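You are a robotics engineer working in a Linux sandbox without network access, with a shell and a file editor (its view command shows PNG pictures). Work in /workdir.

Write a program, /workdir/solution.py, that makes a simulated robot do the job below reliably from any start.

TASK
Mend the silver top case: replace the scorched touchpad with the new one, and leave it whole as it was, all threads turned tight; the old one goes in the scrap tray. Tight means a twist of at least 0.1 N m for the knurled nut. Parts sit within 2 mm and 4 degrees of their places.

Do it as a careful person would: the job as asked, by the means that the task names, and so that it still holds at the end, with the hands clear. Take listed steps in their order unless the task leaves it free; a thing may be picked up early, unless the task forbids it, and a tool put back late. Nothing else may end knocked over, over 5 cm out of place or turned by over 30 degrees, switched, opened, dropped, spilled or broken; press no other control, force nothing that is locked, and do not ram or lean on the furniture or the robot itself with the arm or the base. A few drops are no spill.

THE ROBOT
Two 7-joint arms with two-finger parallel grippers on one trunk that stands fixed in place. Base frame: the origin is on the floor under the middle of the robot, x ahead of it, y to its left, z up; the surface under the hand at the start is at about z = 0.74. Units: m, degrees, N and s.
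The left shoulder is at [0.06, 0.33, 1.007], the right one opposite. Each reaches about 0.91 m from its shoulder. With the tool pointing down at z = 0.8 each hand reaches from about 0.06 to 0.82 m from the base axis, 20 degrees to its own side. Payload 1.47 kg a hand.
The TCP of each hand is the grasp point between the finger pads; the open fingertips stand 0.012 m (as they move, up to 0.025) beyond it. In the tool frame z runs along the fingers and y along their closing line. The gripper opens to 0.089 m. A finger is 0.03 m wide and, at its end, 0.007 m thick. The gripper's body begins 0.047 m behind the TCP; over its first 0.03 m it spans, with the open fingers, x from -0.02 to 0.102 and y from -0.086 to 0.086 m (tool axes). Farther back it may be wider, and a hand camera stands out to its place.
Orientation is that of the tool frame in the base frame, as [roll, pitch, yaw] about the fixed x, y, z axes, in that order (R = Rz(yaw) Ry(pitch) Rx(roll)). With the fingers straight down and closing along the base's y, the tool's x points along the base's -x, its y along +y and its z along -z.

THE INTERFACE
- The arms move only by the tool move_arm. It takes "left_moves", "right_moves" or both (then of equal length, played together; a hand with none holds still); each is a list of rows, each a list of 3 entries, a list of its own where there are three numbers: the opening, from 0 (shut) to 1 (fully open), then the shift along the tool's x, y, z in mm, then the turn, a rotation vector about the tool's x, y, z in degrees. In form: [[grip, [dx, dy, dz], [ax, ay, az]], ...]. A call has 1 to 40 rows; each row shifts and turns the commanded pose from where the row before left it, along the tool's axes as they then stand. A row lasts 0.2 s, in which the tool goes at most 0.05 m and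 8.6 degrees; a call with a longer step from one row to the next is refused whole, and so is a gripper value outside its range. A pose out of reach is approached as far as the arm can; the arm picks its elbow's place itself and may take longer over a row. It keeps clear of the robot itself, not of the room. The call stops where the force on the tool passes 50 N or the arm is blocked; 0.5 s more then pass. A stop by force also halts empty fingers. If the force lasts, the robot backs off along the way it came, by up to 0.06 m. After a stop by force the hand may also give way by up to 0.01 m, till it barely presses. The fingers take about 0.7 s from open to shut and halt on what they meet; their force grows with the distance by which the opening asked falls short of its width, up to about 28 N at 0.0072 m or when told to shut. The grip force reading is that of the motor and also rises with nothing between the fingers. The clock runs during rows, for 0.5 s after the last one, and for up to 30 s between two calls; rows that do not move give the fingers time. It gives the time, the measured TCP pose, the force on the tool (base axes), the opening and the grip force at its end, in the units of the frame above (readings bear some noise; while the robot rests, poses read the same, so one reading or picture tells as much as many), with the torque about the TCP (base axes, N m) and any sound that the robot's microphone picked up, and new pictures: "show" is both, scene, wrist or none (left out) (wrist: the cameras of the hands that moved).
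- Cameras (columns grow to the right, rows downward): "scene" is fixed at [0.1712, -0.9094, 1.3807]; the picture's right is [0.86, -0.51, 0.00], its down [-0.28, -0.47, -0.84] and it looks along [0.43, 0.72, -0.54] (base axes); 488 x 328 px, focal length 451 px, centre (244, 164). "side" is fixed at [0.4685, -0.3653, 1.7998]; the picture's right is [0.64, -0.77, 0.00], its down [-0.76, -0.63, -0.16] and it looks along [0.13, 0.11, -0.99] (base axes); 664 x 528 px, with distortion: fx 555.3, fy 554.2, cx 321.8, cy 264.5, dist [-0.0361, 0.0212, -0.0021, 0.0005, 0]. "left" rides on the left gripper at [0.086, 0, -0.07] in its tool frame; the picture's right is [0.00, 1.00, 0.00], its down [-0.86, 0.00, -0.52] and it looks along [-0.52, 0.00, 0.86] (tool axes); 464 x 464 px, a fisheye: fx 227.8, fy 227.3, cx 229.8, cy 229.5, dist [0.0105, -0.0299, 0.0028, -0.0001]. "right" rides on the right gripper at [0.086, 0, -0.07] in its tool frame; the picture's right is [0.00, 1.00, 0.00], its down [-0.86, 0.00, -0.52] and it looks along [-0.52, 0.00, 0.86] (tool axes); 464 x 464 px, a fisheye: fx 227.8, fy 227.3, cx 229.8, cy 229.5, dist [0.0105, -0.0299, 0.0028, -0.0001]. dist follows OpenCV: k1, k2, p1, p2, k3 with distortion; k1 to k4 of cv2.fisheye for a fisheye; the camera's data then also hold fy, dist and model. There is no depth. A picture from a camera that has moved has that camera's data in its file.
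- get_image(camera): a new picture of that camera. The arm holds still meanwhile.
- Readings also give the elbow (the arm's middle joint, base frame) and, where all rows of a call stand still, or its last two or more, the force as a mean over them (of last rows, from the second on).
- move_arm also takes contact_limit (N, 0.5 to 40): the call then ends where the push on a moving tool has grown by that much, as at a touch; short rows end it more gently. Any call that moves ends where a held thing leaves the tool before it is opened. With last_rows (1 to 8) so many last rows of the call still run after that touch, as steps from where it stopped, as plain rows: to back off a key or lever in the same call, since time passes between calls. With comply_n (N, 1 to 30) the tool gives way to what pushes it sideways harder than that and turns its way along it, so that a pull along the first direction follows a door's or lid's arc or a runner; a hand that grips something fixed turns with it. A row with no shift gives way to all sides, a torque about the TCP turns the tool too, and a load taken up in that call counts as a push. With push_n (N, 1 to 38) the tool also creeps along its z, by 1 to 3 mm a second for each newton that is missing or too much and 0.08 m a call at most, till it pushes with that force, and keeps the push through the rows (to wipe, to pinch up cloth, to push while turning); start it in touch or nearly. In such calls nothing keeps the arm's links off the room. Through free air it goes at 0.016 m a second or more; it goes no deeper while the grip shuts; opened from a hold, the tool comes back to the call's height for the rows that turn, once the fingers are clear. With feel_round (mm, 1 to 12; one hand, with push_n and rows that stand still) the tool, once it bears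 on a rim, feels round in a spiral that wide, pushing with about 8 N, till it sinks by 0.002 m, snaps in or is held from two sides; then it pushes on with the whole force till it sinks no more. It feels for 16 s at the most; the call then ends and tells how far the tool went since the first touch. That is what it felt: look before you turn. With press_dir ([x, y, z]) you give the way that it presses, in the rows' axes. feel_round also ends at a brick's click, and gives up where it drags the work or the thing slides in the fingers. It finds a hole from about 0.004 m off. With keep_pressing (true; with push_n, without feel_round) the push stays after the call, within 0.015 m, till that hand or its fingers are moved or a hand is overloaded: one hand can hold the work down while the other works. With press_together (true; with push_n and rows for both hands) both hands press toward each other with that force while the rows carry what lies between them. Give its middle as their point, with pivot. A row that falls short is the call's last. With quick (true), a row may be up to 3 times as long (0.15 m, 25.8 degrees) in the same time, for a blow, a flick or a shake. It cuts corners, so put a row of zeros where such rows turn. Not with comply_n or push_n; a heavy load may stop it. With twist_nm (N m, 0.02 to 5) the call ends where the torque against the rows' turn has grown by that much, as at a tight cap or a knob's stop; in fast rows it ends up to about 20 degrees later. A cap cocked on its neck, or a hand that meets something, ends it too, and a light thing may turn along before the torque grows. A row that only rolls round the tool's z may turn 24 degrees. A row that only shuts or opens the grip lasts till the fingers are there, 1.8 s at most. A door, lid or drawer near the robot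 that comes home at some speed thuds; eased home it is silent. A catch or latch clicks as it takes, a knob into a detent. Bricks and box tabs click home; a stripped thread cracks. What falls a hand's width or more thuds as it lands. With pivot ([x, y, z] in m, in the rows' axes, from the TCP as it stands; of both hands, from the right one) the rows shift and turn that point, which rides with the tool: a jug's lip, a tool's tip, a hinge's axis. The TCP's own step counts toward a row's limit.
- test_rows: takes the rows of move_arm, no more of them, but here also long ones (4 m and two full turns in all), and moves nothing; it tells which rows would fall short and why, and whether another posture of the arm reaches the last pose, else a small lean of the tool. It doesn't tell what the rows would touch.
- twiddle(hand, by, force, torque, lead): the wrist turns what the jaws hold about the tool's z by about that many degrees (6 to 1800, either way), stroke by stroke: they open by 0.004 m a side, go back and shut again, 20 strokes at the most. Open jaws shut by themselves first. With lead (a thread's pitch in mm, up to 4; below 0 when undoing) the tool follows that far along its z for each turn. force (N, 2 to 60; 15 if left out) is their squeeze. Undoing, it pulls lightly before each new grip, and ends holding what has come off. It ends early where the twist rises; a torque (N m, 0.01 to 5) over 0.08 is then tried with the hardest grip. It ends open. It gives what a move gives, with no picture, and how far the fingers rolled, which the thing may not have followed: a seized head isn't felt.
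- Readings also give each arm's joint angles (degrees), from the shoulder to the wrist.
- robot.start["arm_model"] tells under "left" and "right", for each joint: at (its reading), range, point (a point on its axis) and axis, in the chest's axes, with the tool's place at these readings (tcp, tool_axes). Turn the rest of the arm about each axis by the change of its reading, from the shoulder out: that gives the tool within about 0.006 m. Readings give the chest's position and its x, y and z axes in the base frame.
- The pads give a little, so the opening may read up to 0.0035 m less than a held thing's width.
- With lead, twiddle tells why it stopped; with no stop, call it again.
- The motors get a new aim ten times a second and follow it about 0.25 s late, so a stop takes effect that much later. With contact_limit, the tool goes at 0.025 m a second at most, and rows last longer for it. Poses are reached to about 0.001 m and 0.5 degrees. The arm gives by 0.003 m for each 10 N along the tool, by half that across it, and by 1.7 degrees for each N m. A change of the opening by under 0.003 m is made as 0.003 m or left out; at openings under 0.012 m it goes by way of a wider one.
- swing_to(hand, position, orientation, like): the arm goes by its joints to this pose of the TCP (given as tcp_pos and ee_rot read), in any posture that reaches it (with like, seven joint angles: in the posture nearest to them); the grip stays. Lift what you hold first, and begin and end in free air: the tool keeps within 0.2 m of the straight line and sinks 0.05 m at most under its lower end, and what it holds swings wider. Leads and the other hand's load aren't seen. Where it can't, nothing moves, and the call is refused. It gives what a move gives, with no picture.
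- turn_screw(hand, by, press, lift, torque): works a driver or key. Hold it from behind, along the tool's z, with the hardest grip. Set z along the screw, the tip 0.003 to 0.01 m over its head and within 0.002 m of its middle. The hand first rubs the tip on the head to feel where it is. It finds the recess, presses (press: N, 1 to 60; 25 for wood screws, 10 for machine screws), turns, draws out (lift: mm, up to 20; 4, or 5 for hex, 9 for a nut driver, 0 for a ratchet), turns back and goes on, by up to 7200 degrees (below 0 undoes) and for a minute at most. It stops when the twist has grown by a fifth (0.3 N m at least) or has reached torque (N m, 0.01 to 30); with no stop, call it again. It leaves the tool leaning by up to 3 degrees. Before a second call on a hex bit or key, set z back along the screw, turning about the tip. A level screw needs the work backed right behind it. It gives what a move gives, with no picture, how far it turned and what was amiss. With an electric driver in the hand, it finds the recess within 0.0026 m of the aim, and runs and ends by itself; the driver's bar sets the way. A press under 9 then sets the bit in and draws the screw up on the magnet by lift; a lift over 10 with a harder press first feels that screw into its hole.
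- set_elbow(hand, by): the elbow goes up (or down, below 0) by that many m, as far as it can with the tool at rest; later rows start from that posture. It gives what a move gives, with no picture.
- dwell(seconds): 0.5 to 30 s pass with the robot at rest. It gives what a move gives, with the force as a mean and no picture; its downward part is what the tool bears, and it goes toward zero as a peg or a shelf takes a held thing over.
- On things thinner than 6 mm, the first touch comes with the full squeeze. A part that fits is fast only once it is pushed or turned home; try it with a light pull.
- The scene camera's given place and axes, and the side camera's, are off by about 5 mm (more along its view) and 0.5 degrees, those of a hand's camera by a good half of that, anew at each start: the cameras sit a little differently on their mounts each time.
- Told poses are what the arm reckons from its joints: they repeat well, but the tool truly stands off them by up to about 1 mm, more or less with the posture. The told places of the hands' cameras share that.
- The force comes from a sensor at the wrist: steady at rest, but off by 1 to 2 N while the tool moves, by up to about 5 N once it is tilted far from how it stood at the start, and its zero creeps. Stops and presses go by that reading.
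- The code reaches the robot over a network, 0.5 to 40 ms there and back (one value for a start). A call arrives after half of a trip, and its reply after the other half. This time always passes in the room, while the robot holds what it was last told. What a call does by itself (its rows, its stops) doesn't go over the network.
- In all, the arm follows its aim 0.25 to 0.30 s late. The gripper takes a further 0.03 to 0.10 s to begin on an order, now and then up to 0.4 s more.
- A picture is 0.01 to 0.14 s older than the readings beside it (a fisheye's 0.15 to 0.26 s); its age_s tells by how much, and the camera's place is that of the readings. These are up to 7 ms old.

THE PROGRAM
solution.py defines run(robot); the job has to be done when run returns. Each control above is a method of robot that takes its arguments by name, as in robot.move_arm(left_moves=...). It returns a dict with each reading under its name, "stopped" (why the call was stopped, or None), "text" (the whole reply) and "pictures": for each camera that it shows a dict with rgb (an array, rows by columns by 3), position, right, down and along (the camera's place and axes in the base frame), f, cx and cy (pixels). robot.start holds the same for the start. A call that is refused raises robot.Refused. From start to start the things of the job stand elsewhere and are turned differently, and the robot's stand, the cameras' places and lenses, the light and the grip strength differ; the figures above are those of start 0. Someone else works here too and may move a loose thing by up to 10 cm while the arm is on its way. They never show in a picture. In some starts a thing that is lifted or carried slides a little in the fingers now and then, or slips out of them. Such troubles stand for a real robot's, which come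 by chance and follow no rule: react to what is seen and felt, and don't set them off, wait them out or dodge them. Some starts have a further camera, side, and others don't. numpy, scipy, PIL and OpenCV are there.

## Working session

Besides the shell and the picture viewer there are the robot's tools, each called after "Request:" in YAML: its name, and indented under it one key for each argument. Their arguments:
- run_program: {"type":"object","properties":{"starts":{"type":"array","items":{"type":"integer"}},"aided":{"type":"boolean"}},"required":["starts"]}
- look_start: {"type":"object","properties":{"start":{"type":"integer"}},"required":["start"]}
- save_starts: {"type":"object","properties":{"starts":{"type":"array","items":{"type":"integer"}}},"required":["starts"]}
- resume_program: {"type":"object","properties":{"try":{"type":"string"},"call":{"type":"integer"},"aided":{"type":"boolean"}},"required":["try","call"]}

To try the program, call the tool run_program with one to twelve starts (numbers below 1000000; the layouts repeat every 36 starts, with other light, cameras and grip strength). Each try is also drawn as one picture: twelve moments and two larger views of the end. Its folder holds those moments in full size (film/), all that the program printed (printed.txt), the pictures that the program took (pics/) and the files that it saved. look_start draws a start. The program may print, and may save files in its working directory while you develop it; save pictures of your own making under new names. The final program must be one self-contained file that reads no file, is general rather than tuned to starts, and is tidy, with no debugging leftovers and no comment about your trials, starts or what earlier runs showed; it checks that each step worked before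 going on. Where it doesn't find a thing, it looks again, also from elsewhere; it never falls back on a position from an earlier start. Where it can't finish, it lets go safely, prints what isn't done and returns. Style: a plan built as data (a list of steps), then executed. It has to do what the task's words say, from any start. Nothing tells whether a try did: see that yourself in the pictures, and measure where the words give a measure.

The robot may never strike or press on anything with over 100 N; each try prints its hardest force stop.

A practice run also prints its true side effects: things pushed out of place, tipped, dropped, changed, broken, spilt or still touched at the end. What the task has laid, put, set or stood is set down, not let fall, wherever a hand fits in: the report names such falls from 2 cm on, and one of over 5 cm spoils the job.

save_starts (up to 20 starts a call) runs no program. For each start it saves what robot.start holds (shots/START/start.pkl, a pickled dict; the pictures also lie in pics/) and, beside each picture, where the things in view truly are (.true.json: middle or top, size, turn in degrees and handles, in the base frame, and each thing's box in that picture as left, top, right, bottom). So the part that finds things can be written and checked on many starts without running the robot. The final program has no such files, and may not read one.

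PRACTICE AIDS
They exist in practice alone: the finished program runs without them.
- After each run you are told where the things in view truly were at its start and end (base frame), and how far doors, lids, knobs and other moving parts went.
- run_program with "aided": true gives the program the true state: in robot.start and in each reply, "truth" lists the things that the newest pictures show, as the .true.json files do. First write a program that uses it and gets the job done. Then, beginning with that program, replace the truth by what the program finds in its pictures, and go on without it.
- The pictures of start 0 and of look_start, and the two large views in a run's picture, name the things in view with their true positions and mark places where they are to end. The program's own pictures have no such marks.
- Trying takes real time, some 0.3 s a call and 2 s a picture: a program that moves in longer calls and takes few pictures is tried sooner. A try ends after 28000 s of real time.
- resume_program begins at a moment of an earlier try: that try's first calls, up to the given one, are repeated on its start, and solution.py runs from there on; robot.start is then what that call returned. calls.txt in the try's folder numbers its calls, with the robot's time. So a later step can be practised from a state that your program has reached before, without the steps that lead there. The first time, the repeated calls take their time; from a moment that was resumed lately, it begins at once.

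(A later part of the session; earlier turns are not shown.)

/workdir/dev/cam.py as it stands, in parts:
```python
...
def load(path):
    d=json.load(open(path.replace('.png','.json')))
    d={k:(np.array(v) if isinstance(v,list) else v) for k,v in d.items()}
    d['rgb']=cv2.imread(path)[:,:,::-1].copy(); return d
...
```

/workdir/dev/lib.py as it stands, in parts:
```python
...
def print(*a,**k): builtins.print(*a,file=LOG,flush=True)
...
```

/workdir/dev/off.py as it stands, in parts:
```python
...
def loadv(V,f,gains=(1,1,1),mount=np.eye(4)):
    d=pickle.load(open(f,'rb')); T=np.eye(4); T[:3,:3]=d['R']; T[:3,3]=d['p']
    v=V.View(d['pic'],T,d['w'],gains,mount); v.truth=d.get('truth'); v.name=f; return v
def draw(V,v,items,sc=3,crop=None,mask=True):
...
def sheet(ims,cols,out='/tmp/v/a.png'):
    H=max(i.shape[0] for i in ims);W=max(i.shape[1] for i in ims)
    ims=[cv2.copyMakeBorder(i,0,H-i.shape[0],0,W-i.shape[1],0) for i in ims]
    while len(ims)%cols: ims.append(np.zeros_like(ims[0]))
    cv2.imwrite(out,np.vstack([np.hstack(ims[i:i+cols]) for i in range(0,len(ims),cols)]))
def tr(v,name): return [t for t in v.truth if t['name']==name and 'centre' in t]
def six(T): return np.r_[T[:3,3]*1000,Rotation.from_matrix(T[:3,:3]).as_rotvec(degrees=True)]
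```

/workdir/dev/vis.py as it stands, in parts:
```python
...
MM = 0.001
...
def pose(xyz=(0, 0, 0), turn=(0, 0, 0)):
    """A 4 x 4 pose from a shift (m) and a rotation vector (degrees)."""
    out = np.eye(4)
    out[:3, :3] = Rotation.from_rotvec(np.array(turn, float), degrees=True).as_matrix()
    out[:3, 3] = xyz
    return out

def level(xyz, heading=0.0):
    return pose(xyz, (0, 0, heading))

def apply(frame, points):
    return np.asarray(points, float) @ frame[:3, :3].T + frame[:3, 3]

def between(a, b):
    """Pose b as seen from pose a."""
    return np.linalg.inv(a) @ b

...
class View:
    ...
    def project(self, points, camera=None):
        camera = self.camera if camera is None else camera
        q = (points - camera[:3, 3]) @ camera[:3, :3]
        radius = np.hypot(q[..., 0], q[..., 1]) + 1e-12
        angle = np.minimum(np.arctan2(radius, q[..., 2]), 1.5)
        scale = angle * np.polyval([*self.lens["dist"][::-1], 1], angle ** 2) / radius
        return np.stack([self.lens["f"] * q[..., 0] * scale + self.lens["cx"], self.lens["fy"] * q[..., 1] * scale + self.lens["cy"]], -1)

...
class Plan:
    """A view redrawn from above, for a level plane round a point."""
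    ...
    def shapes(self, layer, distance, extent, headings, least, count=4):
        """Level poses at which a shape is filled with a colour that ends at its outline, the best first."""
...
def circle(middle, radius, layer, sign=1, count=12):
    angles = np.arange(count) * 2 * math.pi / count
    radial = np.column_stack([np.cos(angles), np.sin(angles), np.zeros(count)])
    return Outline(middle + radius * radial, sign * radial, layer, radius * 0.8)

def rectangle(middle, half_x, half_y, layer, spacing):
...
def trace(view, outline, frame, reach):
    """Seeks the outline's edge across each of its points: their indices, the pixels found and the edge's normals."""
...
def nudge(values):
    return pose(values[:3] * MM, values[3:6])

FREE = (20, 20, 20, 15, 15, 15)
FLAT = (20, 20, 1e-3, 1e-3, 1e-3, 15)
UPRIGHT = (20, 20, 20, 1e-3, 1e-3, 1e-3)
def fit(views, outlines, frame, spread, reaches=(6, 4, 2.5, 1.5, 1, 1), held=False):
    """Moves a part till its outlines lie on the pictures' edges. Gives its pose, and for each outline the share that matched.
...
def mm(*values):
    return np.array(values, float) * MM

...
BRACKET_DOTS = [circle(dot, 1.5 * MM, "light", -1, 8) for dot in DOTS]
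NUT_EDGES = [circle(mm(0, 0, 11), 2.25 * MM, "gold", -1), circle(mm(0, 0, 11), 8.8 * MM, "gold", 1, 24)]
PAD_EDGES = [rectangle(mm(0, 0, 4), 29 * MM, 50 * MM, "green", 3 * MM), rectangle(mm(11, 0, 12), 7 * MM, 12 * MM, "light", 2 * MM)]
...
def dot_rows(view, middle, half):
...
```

View /tmp/v/b.png

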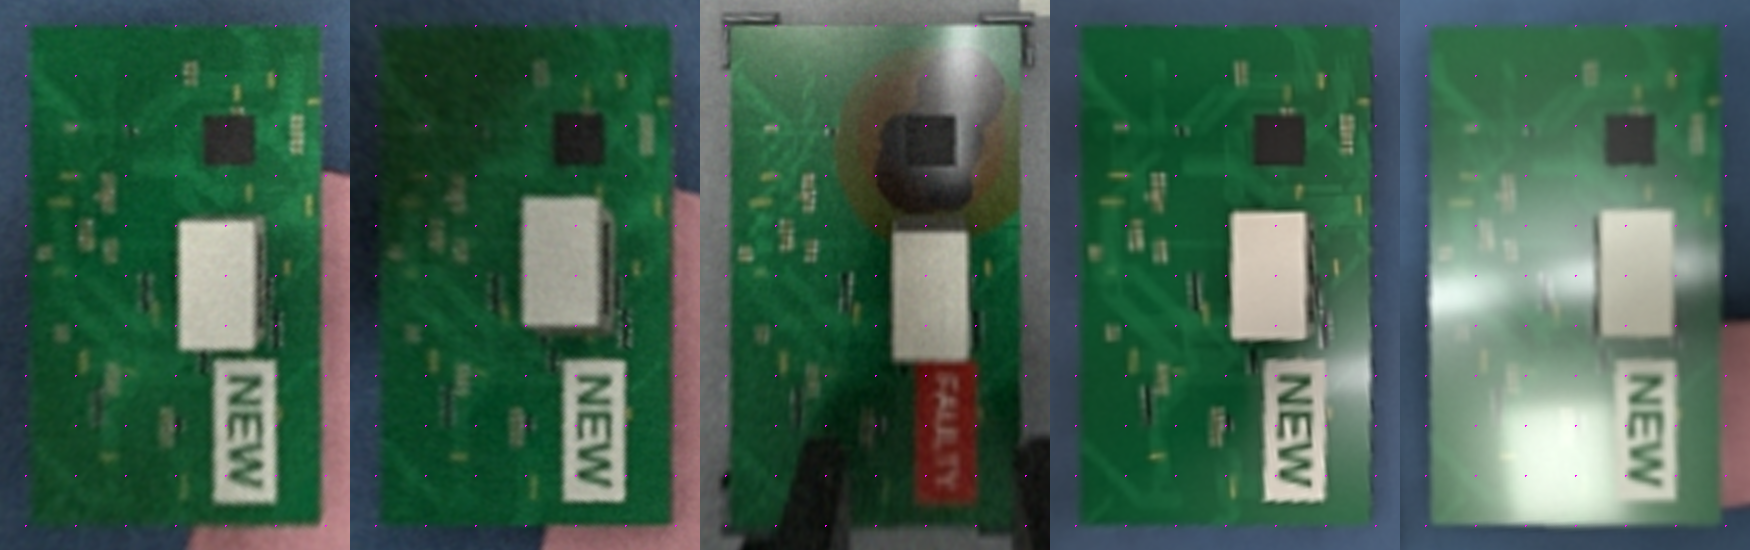

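```bash
cd /workdir; for d in runs/013_start4 runs/012_start4; do ls $d | head -8; cat $d/log.txt $d/printed.txt 2>/dev/null | grep -i -A1 "twiddle\|press\|feel\|pull" | cut -c1-420 | tail -22; done
```

```text
calls.txt
film
film.png
log.txt
pics
printed.txt
solution.py
  feel  t 785.4 p [ 0.6032 -0.3263  0.7784] [-178.4, -1.5, 90.3] F [ 2.7 -1.1 -2. ] T [-0.07, -0.09, -0.17] w 0.022 gf 27.9 j7 -82.5 stop 
the right tool went since the first touch: [0.0011, -0.0006, -0.0004]
--
  feel  t 811.0 p [ 0.6044 -0.3697  0.7846] [-179.4, 0.7, 90.1] F [-1.2  0.2  0.6] T [-0.04, 0.05, 0.0] w 0.018 gf 27.8 j7 -84.9 stop stopped in row 2 (right hand): it sank and bears again, or is held from two sides; the commanded pose is now the measured one
the right tool went since the first touch: [-0.0022, -0.0001, -0.003]   |stopped in row 2 (right hand): it sank and bears again, or is held from two sides; the commanded pose is now the measured one
--
  feel  t 823.1 p [ 0.6026 -0.3713  0.7839] [178.7, 0.1, 89.9] F [ 0.6  0.3 -0.2] T [-0.04, -0.02, -0.01] w 0.018 gf 28.0 j7 -85.4 stop stopped in row 2 (right hand): it sank and bears again, or is held from two sides; the commanded pose is now the measured one
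the right tool went since the first touch: [-0.0016, 0.0, -0.0005]   |stopped in row 2 (right hand): it sank and bears again, or is held from two sides; the commanded pose is now the measured one
--
  feel  t 845.2 p [ 0.6035 -0.3704  0.7826] [-179.5, -0.2, 88.6] F [ 3.7 -1.9  2.4] T [-0.1, -0.02, 0.0] w 0.0172 gf 27.7 j7 -84.6 stop 
the right tool went since the first touch: [-0.0011, 0.0, -0.0016]
--
  feel  t 857.5 p [ 0.6027 -0.3708  0.7822] [178.9, -0.2, 90.3] F [ 0.7  0.1 -0.3] T [0.0, -0.02, 0.0] w 0.0176 gf 27.8 j7 -86.0 stop stopped in row 2 (right hand): it sank and bears again, or is held from two sides; the commanded pose is now the measured one
the right tool went since the first touch: [-0.0015, -0.0005, -0.0004]   |stopped in row 2 (right hand): it sank and bears again, or is held from two sides; the commanded pose is now the measured one
--
  feel  t 876.9 p [ 0.6044 -0.37    0.781 ] [180.0, 0.6, 90.0] F [-2.6 -1.4  7.3] T [-0.12, 0.07, -0.01] w 0.0172 gf 28.1 j7 -84.8 stop 
the right tool went since the first touch: [0.0012, 0.0007, -0.0012]
twiddle {'by': 1080, 'lead': 0.8, 'force': 20, 'torque': 0.16} t 937.5 p [ 0.6036 -0.3695  0.7788] [179.4, -1.4, -90.8] F [ 0.2  0.  -0.6] T [0.0, 0.02, 0.0] w 0.0276 gf 0.0 j7 78.8 stop 
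fingers rolled: 1080.0   |strokes: 7
--
twiddle {'by': 1080, 'lead': 0.8, 'force': 20, 'torque': 0.16} t 1005.8 p [ 0.6033 -0.37    0.7785] [179.5, -1.6, -106.6] F [ 0.2  0.  -0.1] T [0.0, 0.01, 0.0] w 0.0268 gf 0.0 j7 92.9 stop the twist at the wrist rose to the torque asked for
fingers rolled: 949.0   |strokes: 8   |stopped: the twist at the wrist rose to the torque asked for
calls.txt
film
film.png
log.txt
pics
printed.txt
solution.py
twiddle {'by': -1080, 'lead': -0.8, 'force': 30} t 105.9 p [ 0.6034 -0.3699  0.7855] [179.8, 0.5, -169.6] F [-0.2  0.4 -0.1] T [-0.06, -0.03, -0.01] w 0.028 gf 0.0 j7 -175.6 stop 
fingers rolled: -1000.0   |strokes: 7
twiddle {'by': -1080, 'lead': -0.8, 'force': 30} t 178.4 p [ 0.6029 -0.3695  0.7869] [180.0, -0.1, -169.7] F [-0.1  0.1 -0.3] T [-0.01, -0.01, 0.0] w 0.028 gf 0.0 j7 -174.9 stop 
fingers rolled: -900.0   |strokes: 6
twiddle {'by': -1080, 'lead': -0.8, 'force': 30} t 209.5 p [ 0.604  -0.3701  0.7904] [-179.9, -0.2, -169.9] F [-0.1 -0.1 -0.5] T [0.02, -0.01, -0.01] w 0.018 gf 28.1 j7 -173.0 stop it has come off its thread and is still held
fingers rolled: -360.0   |strokes: 3   |stopped: it has come off its thread and is still held
--
twiddle {'by': -1080, 'lead': -0.8, 'force': 30} t 286.6 p [ 0.603  -0.2295  0.7836] [180.0, 0.8, -159.6] F [-0.2 -0.2 -0.2] T [0.03, -0.02, -0.01] w 0.028 gf 0.0 j7 -167.6 stop 
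fingers rolled: -830.0   |strokes: 6
twiddle {'by': -1080, 'lead': -0.8, 'force': 30} t 359.6 p [ 0.6032 -0.2302  0.7857] [-179.5, 0.5, -159.7] F [-0.4 -0.1 -0.4] T [0.03, -0.07, -0.01] w 0.028 gf 0.1 j7 -168.4 stop 
fingers rolled: -900.0   |strokes: 6
twiddle {'by': -1080, 'lead': -0.8, 'force': 30} t 403.4 p [ 0.6032 -0.23    0.7915] [-179.7, 0.2, -159.7] F [-0.2  0.  -0.5] T [0.0, -0.04, -0.01] w 0.018 gf 27.4 j7 -169.3 stop it has come off its thread and is still held
fingers rolled: -540.0   |strokes: 4   |stopped: it has come off its thread and is still held
```

```bash
cd /workdir; cat > /tmp/t4.py <<'E'
import sys; sys.path.insert(0,'dev')
from off import *; import vis as V
from vis import *
import time
MO={2:[0.177,2.747,-2.523,0.004,0.143,0.066],8:[1.127,1.117,-1.715,-0.273,0.095,0.036],12:[-2.482,2.256,-3.279,0.072,0.119,0.226],13:[-0.677,1.482,-0.542,0.34,0.361,-0.241]}
ims=[]
CHIP=rectangle(mm(11,27,5),5*MM,5*MM,'light',2*MM); CHIP.outward*=-1
for s in (2,12,13):
    M=nudge(np.array(MO[s])); v=loadv(V,f'runs/014_start{s}/v04_cal.pkl'); B=np.array(tr(v,'touchpad bracket')[0]['centre']); B[2]=0.747+{2:.0004}.get(s,0)
    print('--',s,B)
    for f in sorted(glob.glob(f'runs/014_start{s}/v*.pkl')):
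        v=loadv(V,f,mount=M); o=[f[-14:-4]]
        if 'new' in f or 'over' in f: continue
        if 'nut' in f or 'cal' in f:
            P=Plan(v,B+[0,0,0.008],0.16,0.001)
            for T in P.shapes('is gold',lambda x,y:np.hypot(x,y)-0.0095,0.014,[0],0.3):
                T2,m=fit([v],NUT_EDGES,T@pose(mm(0,0,-5.5)),UPRIGHT,(3,2,1.5,1,1)); o.append(f'N{(T2[:3,3]-B)*1000}{m}')
        if 'br' in f:
            for T in dot_rows(v,B+[0.04,0,0.012],0.12):
                T2,m=fit([v],BRACKET_DOTS,T,(20,20,20,15,1e-3,15),(1.5,1,1)); o.append(f'B{six(T2)-np.r_[B*1000,0,0,0]}{m.min():.1f} hand{six(between(v.tool@pose(turn=(0,180,90)),T2))}')
        if 'old' in f or f[-10:-4]=='v22_br' or 'v22' in f or 'v21' in f or 'v20' in f:
            for r,z in ((4.5,4),):
                C=[circle(mm(0,y,z),r*MM,'gold',1,24) for y in (-70,70)]
                T2,m=fit([v],C,level(B),FLAT,(3,2,1,1)); o.append(f'C{(six(T2)-np.r_[B*1000,0,0,0])[[0,1,5]]}{m}')
            if s==2:
                for y in (0,1): ims.append(draw(V,v,[(C[y:y+1],T2)],8,30,False))
        if 'heldold' in f:
            T2,m=fit([v],[PAD_EDGES[0]],pose(turn=(0,180,90))@pose(mm(-11,0,-30.5)),FREE,held=True); o.append(f'P{six(between(pose(turn=(0,180,90)),T2))}{m}')
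        print(*o)
sheet(ims,7)
E
sed -i 's/pose(turn=(0,180,90))/(np.diag([-1.,1,-1,1])@level((0,0,0),90))/g' /tmp/t4.py; python /tmp/t4.py
```

```text
-- 2 [ 0.504 -0.25   0.747]
t2/v03_cal N[ 0.964 71.484  4.958][1. 1.] N[  1.429 -70.643   3.657][1. 1.]
t2/v04_cal N[  0.619 -68.7     6.489][1. 1.]
t2/v05_cal N[-0.434 71.817  3.953][1.    0.958] N[  0.919 -68.754   6.03 ][0.75 1.  ]
t2/v06_cal N[ 0.49  61.144 14.183][0.75 1.  ] N[  0.571 -69.579   4.318][0.833 1.   ]
t2/v10_nut N[ 0.59  72.057  2.902][1. 1.] N[  0.486 -65.645   9.255][0.25 1.  ]
11_heldnut N[ 1.137 71.602  5.095][1.    0.958] N[  3.808 -72.007  14.238][1.    0.833] N[  8.681 -75.38    8.401][0.75  0.688]
12_heldnut N[   8.331 -119.83    -5.305][1.    0.923]
t2/v13_nut N[   8.411 -112.399    2.302][0.667 1.   ]
t2/v14_nut N[ 0.172 70.595  5.102][1.    0.917]
15_heldnut N[ 3.699 69.504 15.218][1.    0.846] N[   5.341 -108.952    1.894][0.583 1.   ] N[   4.661 -107.54     2.626][0.583 1.   ] N[ 3.402 69.577 15.516][1.    0.846]
16_heldnut N[  8.968 111.219  -3.267][1.    0.917]
t2/v17_nut N[  8.687 114.139  -0.818][1. 1.]
rt2/v18_br B[ 0.116  0.187  4.088 -0.013  0.    -0.083]1.0 hand[  1.183  28.706 -47.764  -0.113   0.1     0.017] B[83.711 17.306 20.592 -0.132 -0.    -0.165]0.8 hand[ 84.777  45.999 -31.436  -0.232   0.1    -0.065] B[65.814 30.077 22.693  2.109  0.014  1.302]0.8 hand[ 66.86   58.742 -29.326   2.011   0.117   1.401]
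v19_heldbr B[-1.259 -0.138 17.391  0.41  -0.    -0.092]1.0 hand[  0.091  28.513 -27.859   0.31    0.      0.008] B[98.357 17.841 19.839  0.167 -0.     0.408]0.8 hand[ 99.676  46.671 -25.442   0.067   0.001   0.508] B[65.262 29.798 21.326  2.03   0.021  1.335]0.6 hand[ 66.559  58.572 -23.976   1.93    0.024   1.435]
v20_heldbr B[49.46  -0.035 17.908  0.367 -0.    -0.074]1.0 hand[  0.209  28.717 -27.842   0.267   0.      0.026] B[90.18  49.467 21.35   2.249  0.015  0.935]0.1 hand[ 40.843  78.296 -24.487   2.149   0.018   1.035] B[91.14  17.268 19.846  0.038 -0.     0.646]0.6 hand[ 41.86   46.096 -25.934  -0.062   0.001   0.746] C[-0.158  0.214 -0.105][0.4   0.833]
v21_heldbr B[81.019 44.851 16.297 -4.61  -0.016  0.786]0.1 hand[-13.21   73.577 -29.131  -4.71   -0.019   0.886] B[81.713 29.789 21.225  2.043  0.    -0.325]0.5 hand[-12.489  58.525 -24.177   1.943   0.002  -0.225] B[82.237 22.098 19.283  0.255 -0.001 -1.353]0.5 hand[-11.952  50.832 -26.106   0.155  -0.002  -1.253] C[0.344 0.166 0.02 ][0.458 0.708]
rt2/v22_br B[94.023 -0.304  3.651  0.312  0.    -0.105]1.0 hand[  0.074  27.871 -71.898   0.212   0.     -0.005] B[81.985 30.025 26.197  1.886  0.006  0.339]0.6 hand[-12.016  58.218 -49.405   1.786   0.008   0.439] B[82.26  -2.048 25.011  0.562  0.    -0.362]0.6 hand[-11.686  26.143 -50.535   0.462   0.     -0.262] C[0.078 0.47  0.091][0.5  0.75]
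t2/v23_old C[-2.498 -4.458  1.908][0.    0.208]
24_heldold C[-0.487 -0.715  0.496][0.    0.208] P[-10.793   0.33  -30.543   0.233  -0.013  -0.11 ][1.]
25_heldold C[ 0.776 -6.628 -0.56 ][0.    0.167] P[-10.844  -0.19  -30.764  -0.003   0.159  -0.114][1.]
26_heldold C[-0.163  0.303  0.007][0.417 0.792] P[-11.123   0.189 -30.683   0.208   0.383  -0.205][1.]
-- 12 [ 0.504 -0.25   0.747]
12/v03_cal N[  0.697 -70.968   3.494][1. 1.] N[ 0.955 71.452  4.31 ][1.    0.958]
12/v04_cal N[ -0.153 -66.321   8.443][1. 1.] N[ 0.537 70.464  4.929][1. 1.]
12/v05_cal N[-0.749 71.686  3.783][0.917 1.   ] N[  0.746 -68.687   6.95 ][0.833 1.   ]
12/v06_cal N[ 0.472 66.019  9.32 ][0.714 1.   ] N[ -0.087 -69.686   5.09 ][1. 1.]
12/v10_nut N[ 0.451 71.41   4.135][1. 1.] N[ -0.292 -66.836   8.162][0.333 0.958]
11_heldnut N[ 1.878 72.155  4.919][0.833 0.958] N[ 47.688 -95.881 -47.514][0.    0.667] N[  4.839 -71.99   13.513][1.   0.75]
12_heldnut N[   9.071 -119.72    -5.588][1.    0.786]
12/v13_nut N[   8.868 -112.255    0.982][0.833 0.917]
12/v14_nut N[ 0.549 71.19   5.398][1.    0.833]
15_heldnut N[ 4.437 69.568 14.545][1.    0.769] N[ 4.653 69.553 14.308][1.    0.769] N[   7.956 -113.459   -1.505][0.5 1. ] N[   7.822 -113.166   -1.347][0.417 1.   ]
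16_heldnut N[  9.209 112.363  -3.096][1.   0.75]
12/v17_nut N[  8.936 115.219  -1.28 ][1. 1.]
t12/v18_br B[ 0.086 -0.047  3.916  0.214 -0.001 -0.349]1.0 hand[  0.031  29.469 -48.636   0.113   0.299  -0.35 ] B[65.762 29.729 22.493  2.337  0.008  1.   ]0.5 hand[ 65.804  59.276 -30.455   2.24    0.309   0.994] B[83.315 16.988 20.79   0.447 -0.005 -0.078]0.6 hand[ 83.347  46.533 -32.228   0.347   0.295  -0.079]
v19_heldbr B[ 0.145 -0.418 17.395  0.434 -0.002 -0.34 ]1.0 hand[  0.147  29.282 -28.006   0.433   0.198  -0.341] B[98.599 17.566 19.597  0.318 -0.002 -0.234]0.8 hand[ 98.609  47.266 -26.148   0.318   0.198  -0.235] B[98.59   1.539 19.448  0.317 -0.002 -0.113]0.8 hand[ 98.598  31.239 -26.296   0.317   0.198  -0.113]
v20_heldbr B[49.716  0.171 17.861  0.415 -0.001 -0.326]1.0 hand[  0.318  29.171 -27.94    0.415   0.199  -0.327] B[90.135 49.42  21.739  2.361 -0.     0.635]0.1 hand[ 40.751  78.42  -24.203   2.362   0.2     0.631] B[91.951 17.376 20.273  0.733 -0.003 -0.684]0.6 hand[ 42.562  46.376 -25.675   0.731   0.197  -0.685] C[ 0.105  0.668 -0.3  ][0.381 0.792]
v21_heldbr B[94.896 -0.48   3.31   0.392 -0.002 -0.309]1.0 hand[  0.198  29.12  -27.891   0.392   0.198  -0.31 ] B[143.707   5.983  17.545   0.652  -0.005  -0.004]0.6 hand[ 49.059  35.583 -13.827   0.652   0.195  -0.005] B[130.18   14.225  17.423   0.389  -0.001  -0.452]0.6 hand[ 35.532  43.825 -13.901   0.388   0.199  -0.453] C[ 0.18   0.359 -0.385][0.333 0.667]
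t12/v22_br B[95.08  -0.16   3.339  0.357 -0.001 -0.379]1.0 hand[  0.377  28.34  -58.263   0.356   0.199  -0.379] B[81.851 30.081 24.008  2.542  0.009 -0.343]0.6 hand[-12.78   58.581 -37.547   2.542   0.208  -0.347] B[82.423 -2.294 21.849  0.738  0.     0.85 ]0.8 hand[-12.215  26.206 -39.709   0.74    0.2     0.849] C[ 0.334  0.802 -0.365][0.458 0.875]
12/v23_old C[-6.888 -0.639 -6.027][0.    0.167]
24_heldold C[1.252 0.365 0.874][0.    0.667] P[-11.005   0.609 -31.611   0.833   0.041  -0.437][1.]
25_heldold C[ 1.593 -6.067 -0.525][0.    0.208] P[-11.294   0.468 -31.378   0.456  -0.181  -0.267][1.]
26_heldold C[-0.063  0.907 -0.081][0.5   0.708] P[-11.207   0.183 -31.862   0.545   0.413  -0.381][1.]
-- 13 [ 0.554 -0.3    0.747]
13/v03_cal N[-0.287 70.54   4.598][1. 1.] N[  0.714 -71.789   3.425][1. 1.]
13/v04_cal N[ -0.453 -65.65   10.122][0.    0.625] N[-0.542 69.642  6.113][1. 1.]
13/v05_cal N[-1.136 70.397  4.668][0.917 1.   ] N[  0.343 -69.631   6.676][0.75 1.  ]
13/v06_cal N[-0.682 62.834 10.75 ][0. 1.] N[ -0.142 -70.227   6.091][0.833 1.   ]
13/v10_nut N[-0.674 70.97   3.842][0.583 1.   ] N[ -0.35  -65.748  10.29 ][0.25  0.917]
11_heldnut N[ 0.546 71.404  5.222][1.    0.958] N[  59.993 -122.723  -76.359][0.    0.625] N[  75.516 -131.368  -68.63 ][0.  0.5]
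12_heldnut N[   8.2   -111.601    3.214][0.833 0.7  ]
13/v13_nut N[   8.315 -111.24     3.349][0.5 1. ]
13/v14_nut N[ 0.205 70.286  5.276][1. 1.]
15_heldnut N[21.383 62.595 -8.944][0.167 0.478] N[ 3.21  69.317 14.06 ][1. 1.] N[   4.16  -102.262    3.754][0. 1.]
16_heldnut N[  7.655 117.17    1.206][0.75 0.7 ]
13/v17_nut N[  7.813 115.87   -0.432][1. 1.]
t13/v18_br B[-1.791  0.538  4.392  0.103  0.     0.258]1.0 hand[ -0.891  29.171 -47.91   -0.097   0.001   0.258] B[97.679  2.35  20.513 -0.087 -0.     0.195]0.9 hand[ 98.579  31.039 -31.795  -0.287   0.      0.194] B[67.454 45.199 17.465 -3.671 -0.038 -2.318]0.1 hand[ 68.354  73.877 -34.993  -3.871  -0.042  -2.318]
v19_heldbr B[-0.642  0.587 17.795  0.945  0.003  0.236]1.0 hand[ -0.394  29.59  -27.81    0.745  -0.096   0.236] B[64.619 30.081 20.792  1.609  0.011  1.175]0.6 hand[ 64.863  59.094 -24.801   1.408  -0.087   1.176] B[65.977 13.85  19.888  1.073 -0.004 -0.411]0.6 hand[ 66.222  42.86  -25.646   0.874  -0.104  -0.41 ]
v20_heldbr B[48.898  0.377 17.604  0.758  0.003  0.229]1.0 hand[ -0.354  29.48  -27.8     0.557  -0.097   0.23 ] B[89.049 49.492 20.908  2.218  0.015  1.285]0.1 hand[ 39.792  78.607 -24.598   2.017  -0.083   1.287] B[90.004 17.28  19.119  0.022 -0.     0.415]0.6 hand[ 40.75   46.388 -26.272  -0.179  -0.099   0.415] C[-0.908  0.059  0.242][0.421 0.875]
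v21_heldbr B[94.621  0.854  3.909  0.727 -0.     0.219]1.0 hand[ -0.231  29.257 -27.794   0.527  -0.1     0.22 ] B[80.057 44.71  13.927 -3.877 -0.027  1.208]0.1 hand[-14.812  73.148 -17.955  -4.078  -0.125   1.205] B[129.756  14.617  17.055   0.2    -0.     -0.048]0.6 hand[ 34.882  43.065 -14.635  -0.     -0.1    -0.048] C[-0.629 -0.481 -0.184][0.25  0.625]
t13/v22_br B[94.243  0.817  3.488  0.52   0.002  0.277]1.0 hand[ -0.455  29.514 -58.316   0.32   -0.097   0.277] B[80.805 22.179 21.564  0.082  0.     0.692]0.6 hand[-13.924  50.938 -40.338  -0.119  -0.099   0.692] B[80.644 29.61  23.126  2.02   0.014 -0.04 ]0.6 hand[-14.088  58.375 -38.803   1.82   -0.086  -0.038] C[-0.951 -0.257  0.017][0.5   0.833]
13/v23_old C[ 1.505 -2.948  2.798][0.    0.125]
24_heldold C[-0.584  0.006  0.277][0.    0.792] P[-11.173   1.13  -30.834   0.908   0.861   0.056][1.]
25_heldold C[10.009  0.625  8.977][0.   0.75] P[-11.05    1.274 -30.703   0.679   1.056   0.106][1.]
26_heldold C[-0.768  0.093  0.249][0.542 0.875] P[-11.281   1.233 -30.992   1.018   1.223  -0.073][1.]
```

View /tmp/v/a.png

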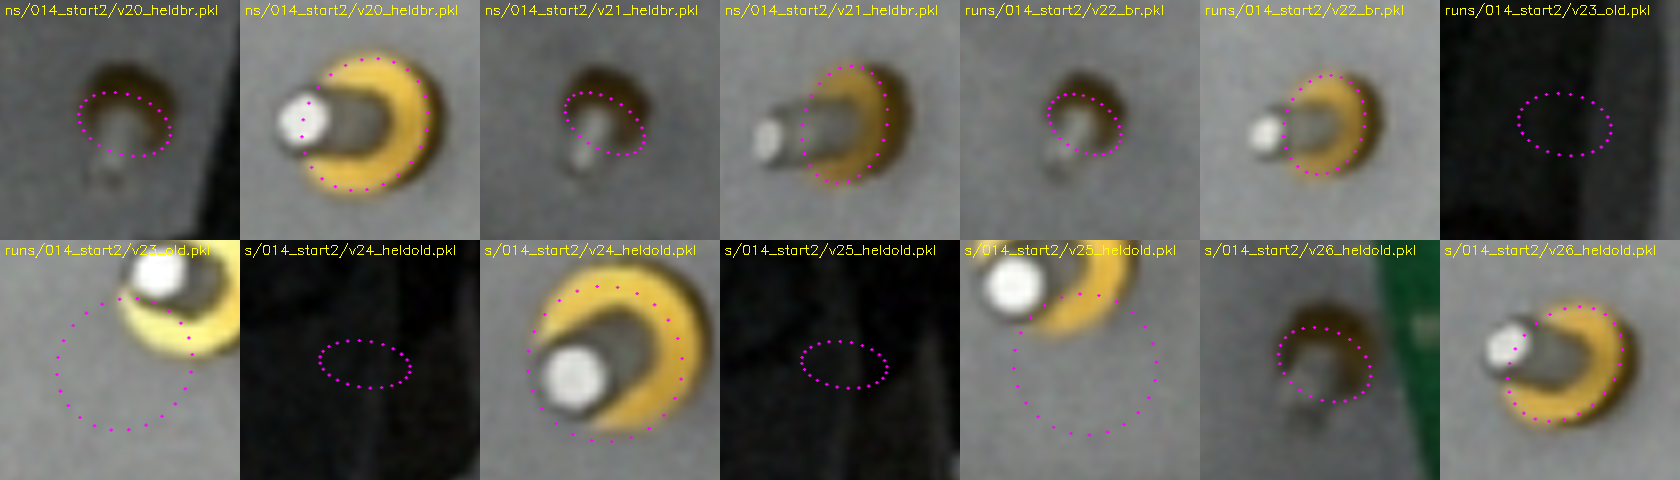

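```bash
cd /workdir; cat > /tmp/t5.py <<'E'
import sys; sys.path.insert(0,'dev')
from off import *; import vis as V
from vis import *
MO={2:[0.177,2.747,-2.523,0.004,0.143,0.066],8:[1.127,1.117,-1.715,-0.273,0.095,0.036],12:[-2.482,2.256,-3.279,0.072,0.119,0.226],13:[-0.677,1.482,-0.542,0.34,0.361,-0.241]}
def radius(v,o,T):
    i,px,n,_=trace(v,o,T,0.001); P=apply(T,o.points[i]); a=v.project(P); b=v.project(P+MM*(o.outward[i]@T[:3,:3].T))
    return np.median(((px-a)*n).sum(1)/((b-a)*n).sum(1))
for s in MO:
    M=nudge(np.array(MO[s])); vs=[loadv(V,f,mount=M) for f in sorted(glob.glob(f'runs/014_start{s}/v0*_cal.pkl'))]; B=np.array(tr(vs[1],'touchpad bracket')[0]['centre']); B[2]=0.747+{2:.0004}.get(s,0)
    for y in (-70,70):
        T,m=fit(vs,NUT_EDGES,level(B+mm(0,y,6)),UPRIGHT,(2,1,1)); print(s,(T[:3,3]-B)*1000,m,[[round(radius(v,o,T),2) for v in vs] for o in NUT_EDGES])
    if s!=8:
      for f in ('v20_heldbr','v22_br','v23_old','v24_heldold','v25_heldold','v26_heldold'):
        v=loadv(V,f'runs/014_start{s}/{f}.pkl',mount=M); o=circle(mm(0,0,4),5*MM,'gold',1,32)
        T,m=fit([v],[o],level(B+mm(0,70,0)),(20,20,1e-3,1e-3,1e-3,1e-3),(2,1,1,0.7)); print('   collar',f,(T[:3,3]-B)*1000,m,round(radius(v,o,T),2),(v.camera[:3,3]-T[:3,3])*1000)
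E
python /tmp/t5.py; python - <<'E'
import sys; sys.path.insert(0,'/workdir/dev')
from cam import *
import cv2
ims=[]
for s in (0,21):
    c=load(f'/workdir/shots/{s}/pics/000_right.png'); ims.append(cv2.resize(c['rgb'][180:400,150:420,::-1],None,fx=3,fy=3,interpolation=cv2.INTER_CUBIC))
c=load('/workdir/shots/0/pics/000_scene.png'); im=cv2.resize(c['rgb'][:,:,::-1],None,fx=2.012,fy=2.012,interpolation=cv2.INTER_CUBIC)
cv2.imwrite('/tmp/v/a.png',np.hstack([ims[0],im[:660]]))
E
```

```text
2 [  0.581 -69.374   5.509] [0.93  0.976] [[np.float64(-0.23), np.float64(0.4), np.float64(-0.26), np.float64(-0.24)], [np.float64(-0.16), np.float64(-0.18), np.float64(-0.1), np.float64(-0.14)]]
2 [ 0.58  70.749  5.783] [0.976 0.952] [[np.float64(-0.13), np.float64(-0.11), np.float64(-0.06), np.float64(0.51)], [np.float64(-0.06), np.float64(0.01), np.float64(-0.2), np.float64(0.39)]]
   collar v20_heldbr [-0.326 70.184 -0.   ] [0.812] -0.26 [ 50.1   -13.538 118.778]
   collar v22_br [-0.105 70.246 -0.   ] [0.906] -0.08 [ 94.278 -13.1   148.678]
   collar v23_old [-0.309 70.52  -0.   ] [0.906] -0.2 [ 27.176 -14.774 123.478]
   collar v24_heldold [-0.485 70.168 -0.   ] [0.688] -0.23 [ 27.649  15.675 103.478]
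   collar v25_heldold [-0.456 70.184 -0.   ] [0.719] -0.25 [ 27.323  15.462 113.278]
   collar v26_heldold [-0.179 70.344 -0.   ] [0.906] -0.27 [ 57.544 -34.697 128.078]
8 [  0.88  -70.099   5.34 ] [0.595 0.988] [[np.float64(-0.31), np.float64(0.56), np.float64(-0.14), np.float64(-0.36)], [np.float64(0.06), np.float64(0.48), np.float64(0.22), np.float64(-0.19)]]
8 [ 0.484 69.99   5.495] [0.872 0.964] [[np.float64(-0.2), np.float64(-0.26), np.float64(-0.09), np.float64(0.51)], [np.float64(-0.09), np.float64(-0.13), np.float64(-0.06), np.float64(0.37)]]
12 [ -0.115 -69.653   5.493] [0.953 1.   ] [[np.float64(-0.06), np.float64(0.42), np.float64(0.11), np.float64(-0.2)], [np.float64(-0.14), np.float64(0.36), np.float64(0.13), np.float64(-0.06)]]
12 [ 0.463 70.425  5.633] [0.977 0.941] [[np.float64(-0.26), np.float64(-0.02), np.float64(-0.05), np.float64(0.42)], [np.float64(-0.14), np.float64(-0.07), np.float64(-0.17), np.float64(0.39)]]
   collar v20_heldbr [ 0.186 70.695 -0.   ] [0.875] -0.24 [ 46.819 -13.336 118.965]
   collar v22_br [ 0.776 70.75  -0.   ] [0.906] -0.15 [ 91.431 -13.086 134.567]
   collar v23_old [ 0.22  70.811 -0.   ] [1.] -0.18 [ 24.404 -13.955 124.177]
   collar v24_heldold [ 0.166 70.403 -0.   ] [0.75] -0.23 [ 24.759  16.251 104.576]
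   collar v25_heldold [-0.142 70.454 -0.   ] [0.875] -0.19 [ 24.767  16.901 113.877]
   collar v26_heldold [ 0.075 70.721 -0.   ] [0.875] -0.28 [ 54.651 -33.966 128.977]
13 [ -0.199 -70.287   5.703] [0.861 0.987] [[np.float64(-0.25), np.float64(nan), np.float64(-0.22), np.float64(-0.25)], [np.float64(-0.22), np.float64(-0.12), np.float64(0.08), np.float64(-0.02)]]
13 [-0.606 69.794  5.451] [0.889 0.889] [[np.float64(-0.19), np.float64(-0.12), np.float64(-0.04), np.float64(nan)], [np.float64(-0.08), np.float64(0.01), np.float64(-0.06), np.float64(0.8)]]
   collar v20_heldbr [-1.494 69.901 -0.   ] [0.781] -0.26 [ 49.92  -13.593 115.929]
   collar v22_br [-0.937 69.669 -0.   ] [0.906] -0.25 [ 94.663 -13.161 132.229]
   collar v23_old [-1.695 70.173 -0.   ] [0.812] -0.2 [ 26.817 -14.958 120.532]
   collar v24_heldold [-1.297 70.017 -0.   ] [0.656] -0.24 [ 27.318  15.198 100.532]
   collar v25_heldold [-1.192 70.157 -0.   ] [0.656] -0.24 [ 26.813  15.059 110.232]
   collar v26_heldold [-1.12 70.09 -0.  ] [0.844] -0.28 [ 57.14  -34.575 125.832]
numpy/_core/fromnumeric.py:3860: RuntimeWarning: Mean of empty slice.
  return _methods._mean(a, axis=axis, dtype=dtype,
numpy/_core/_methods.py:144: RuntimeWarning: invalid value encountered in scalar divide
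  ret = ret.dtype.type(ret / rcount)
```

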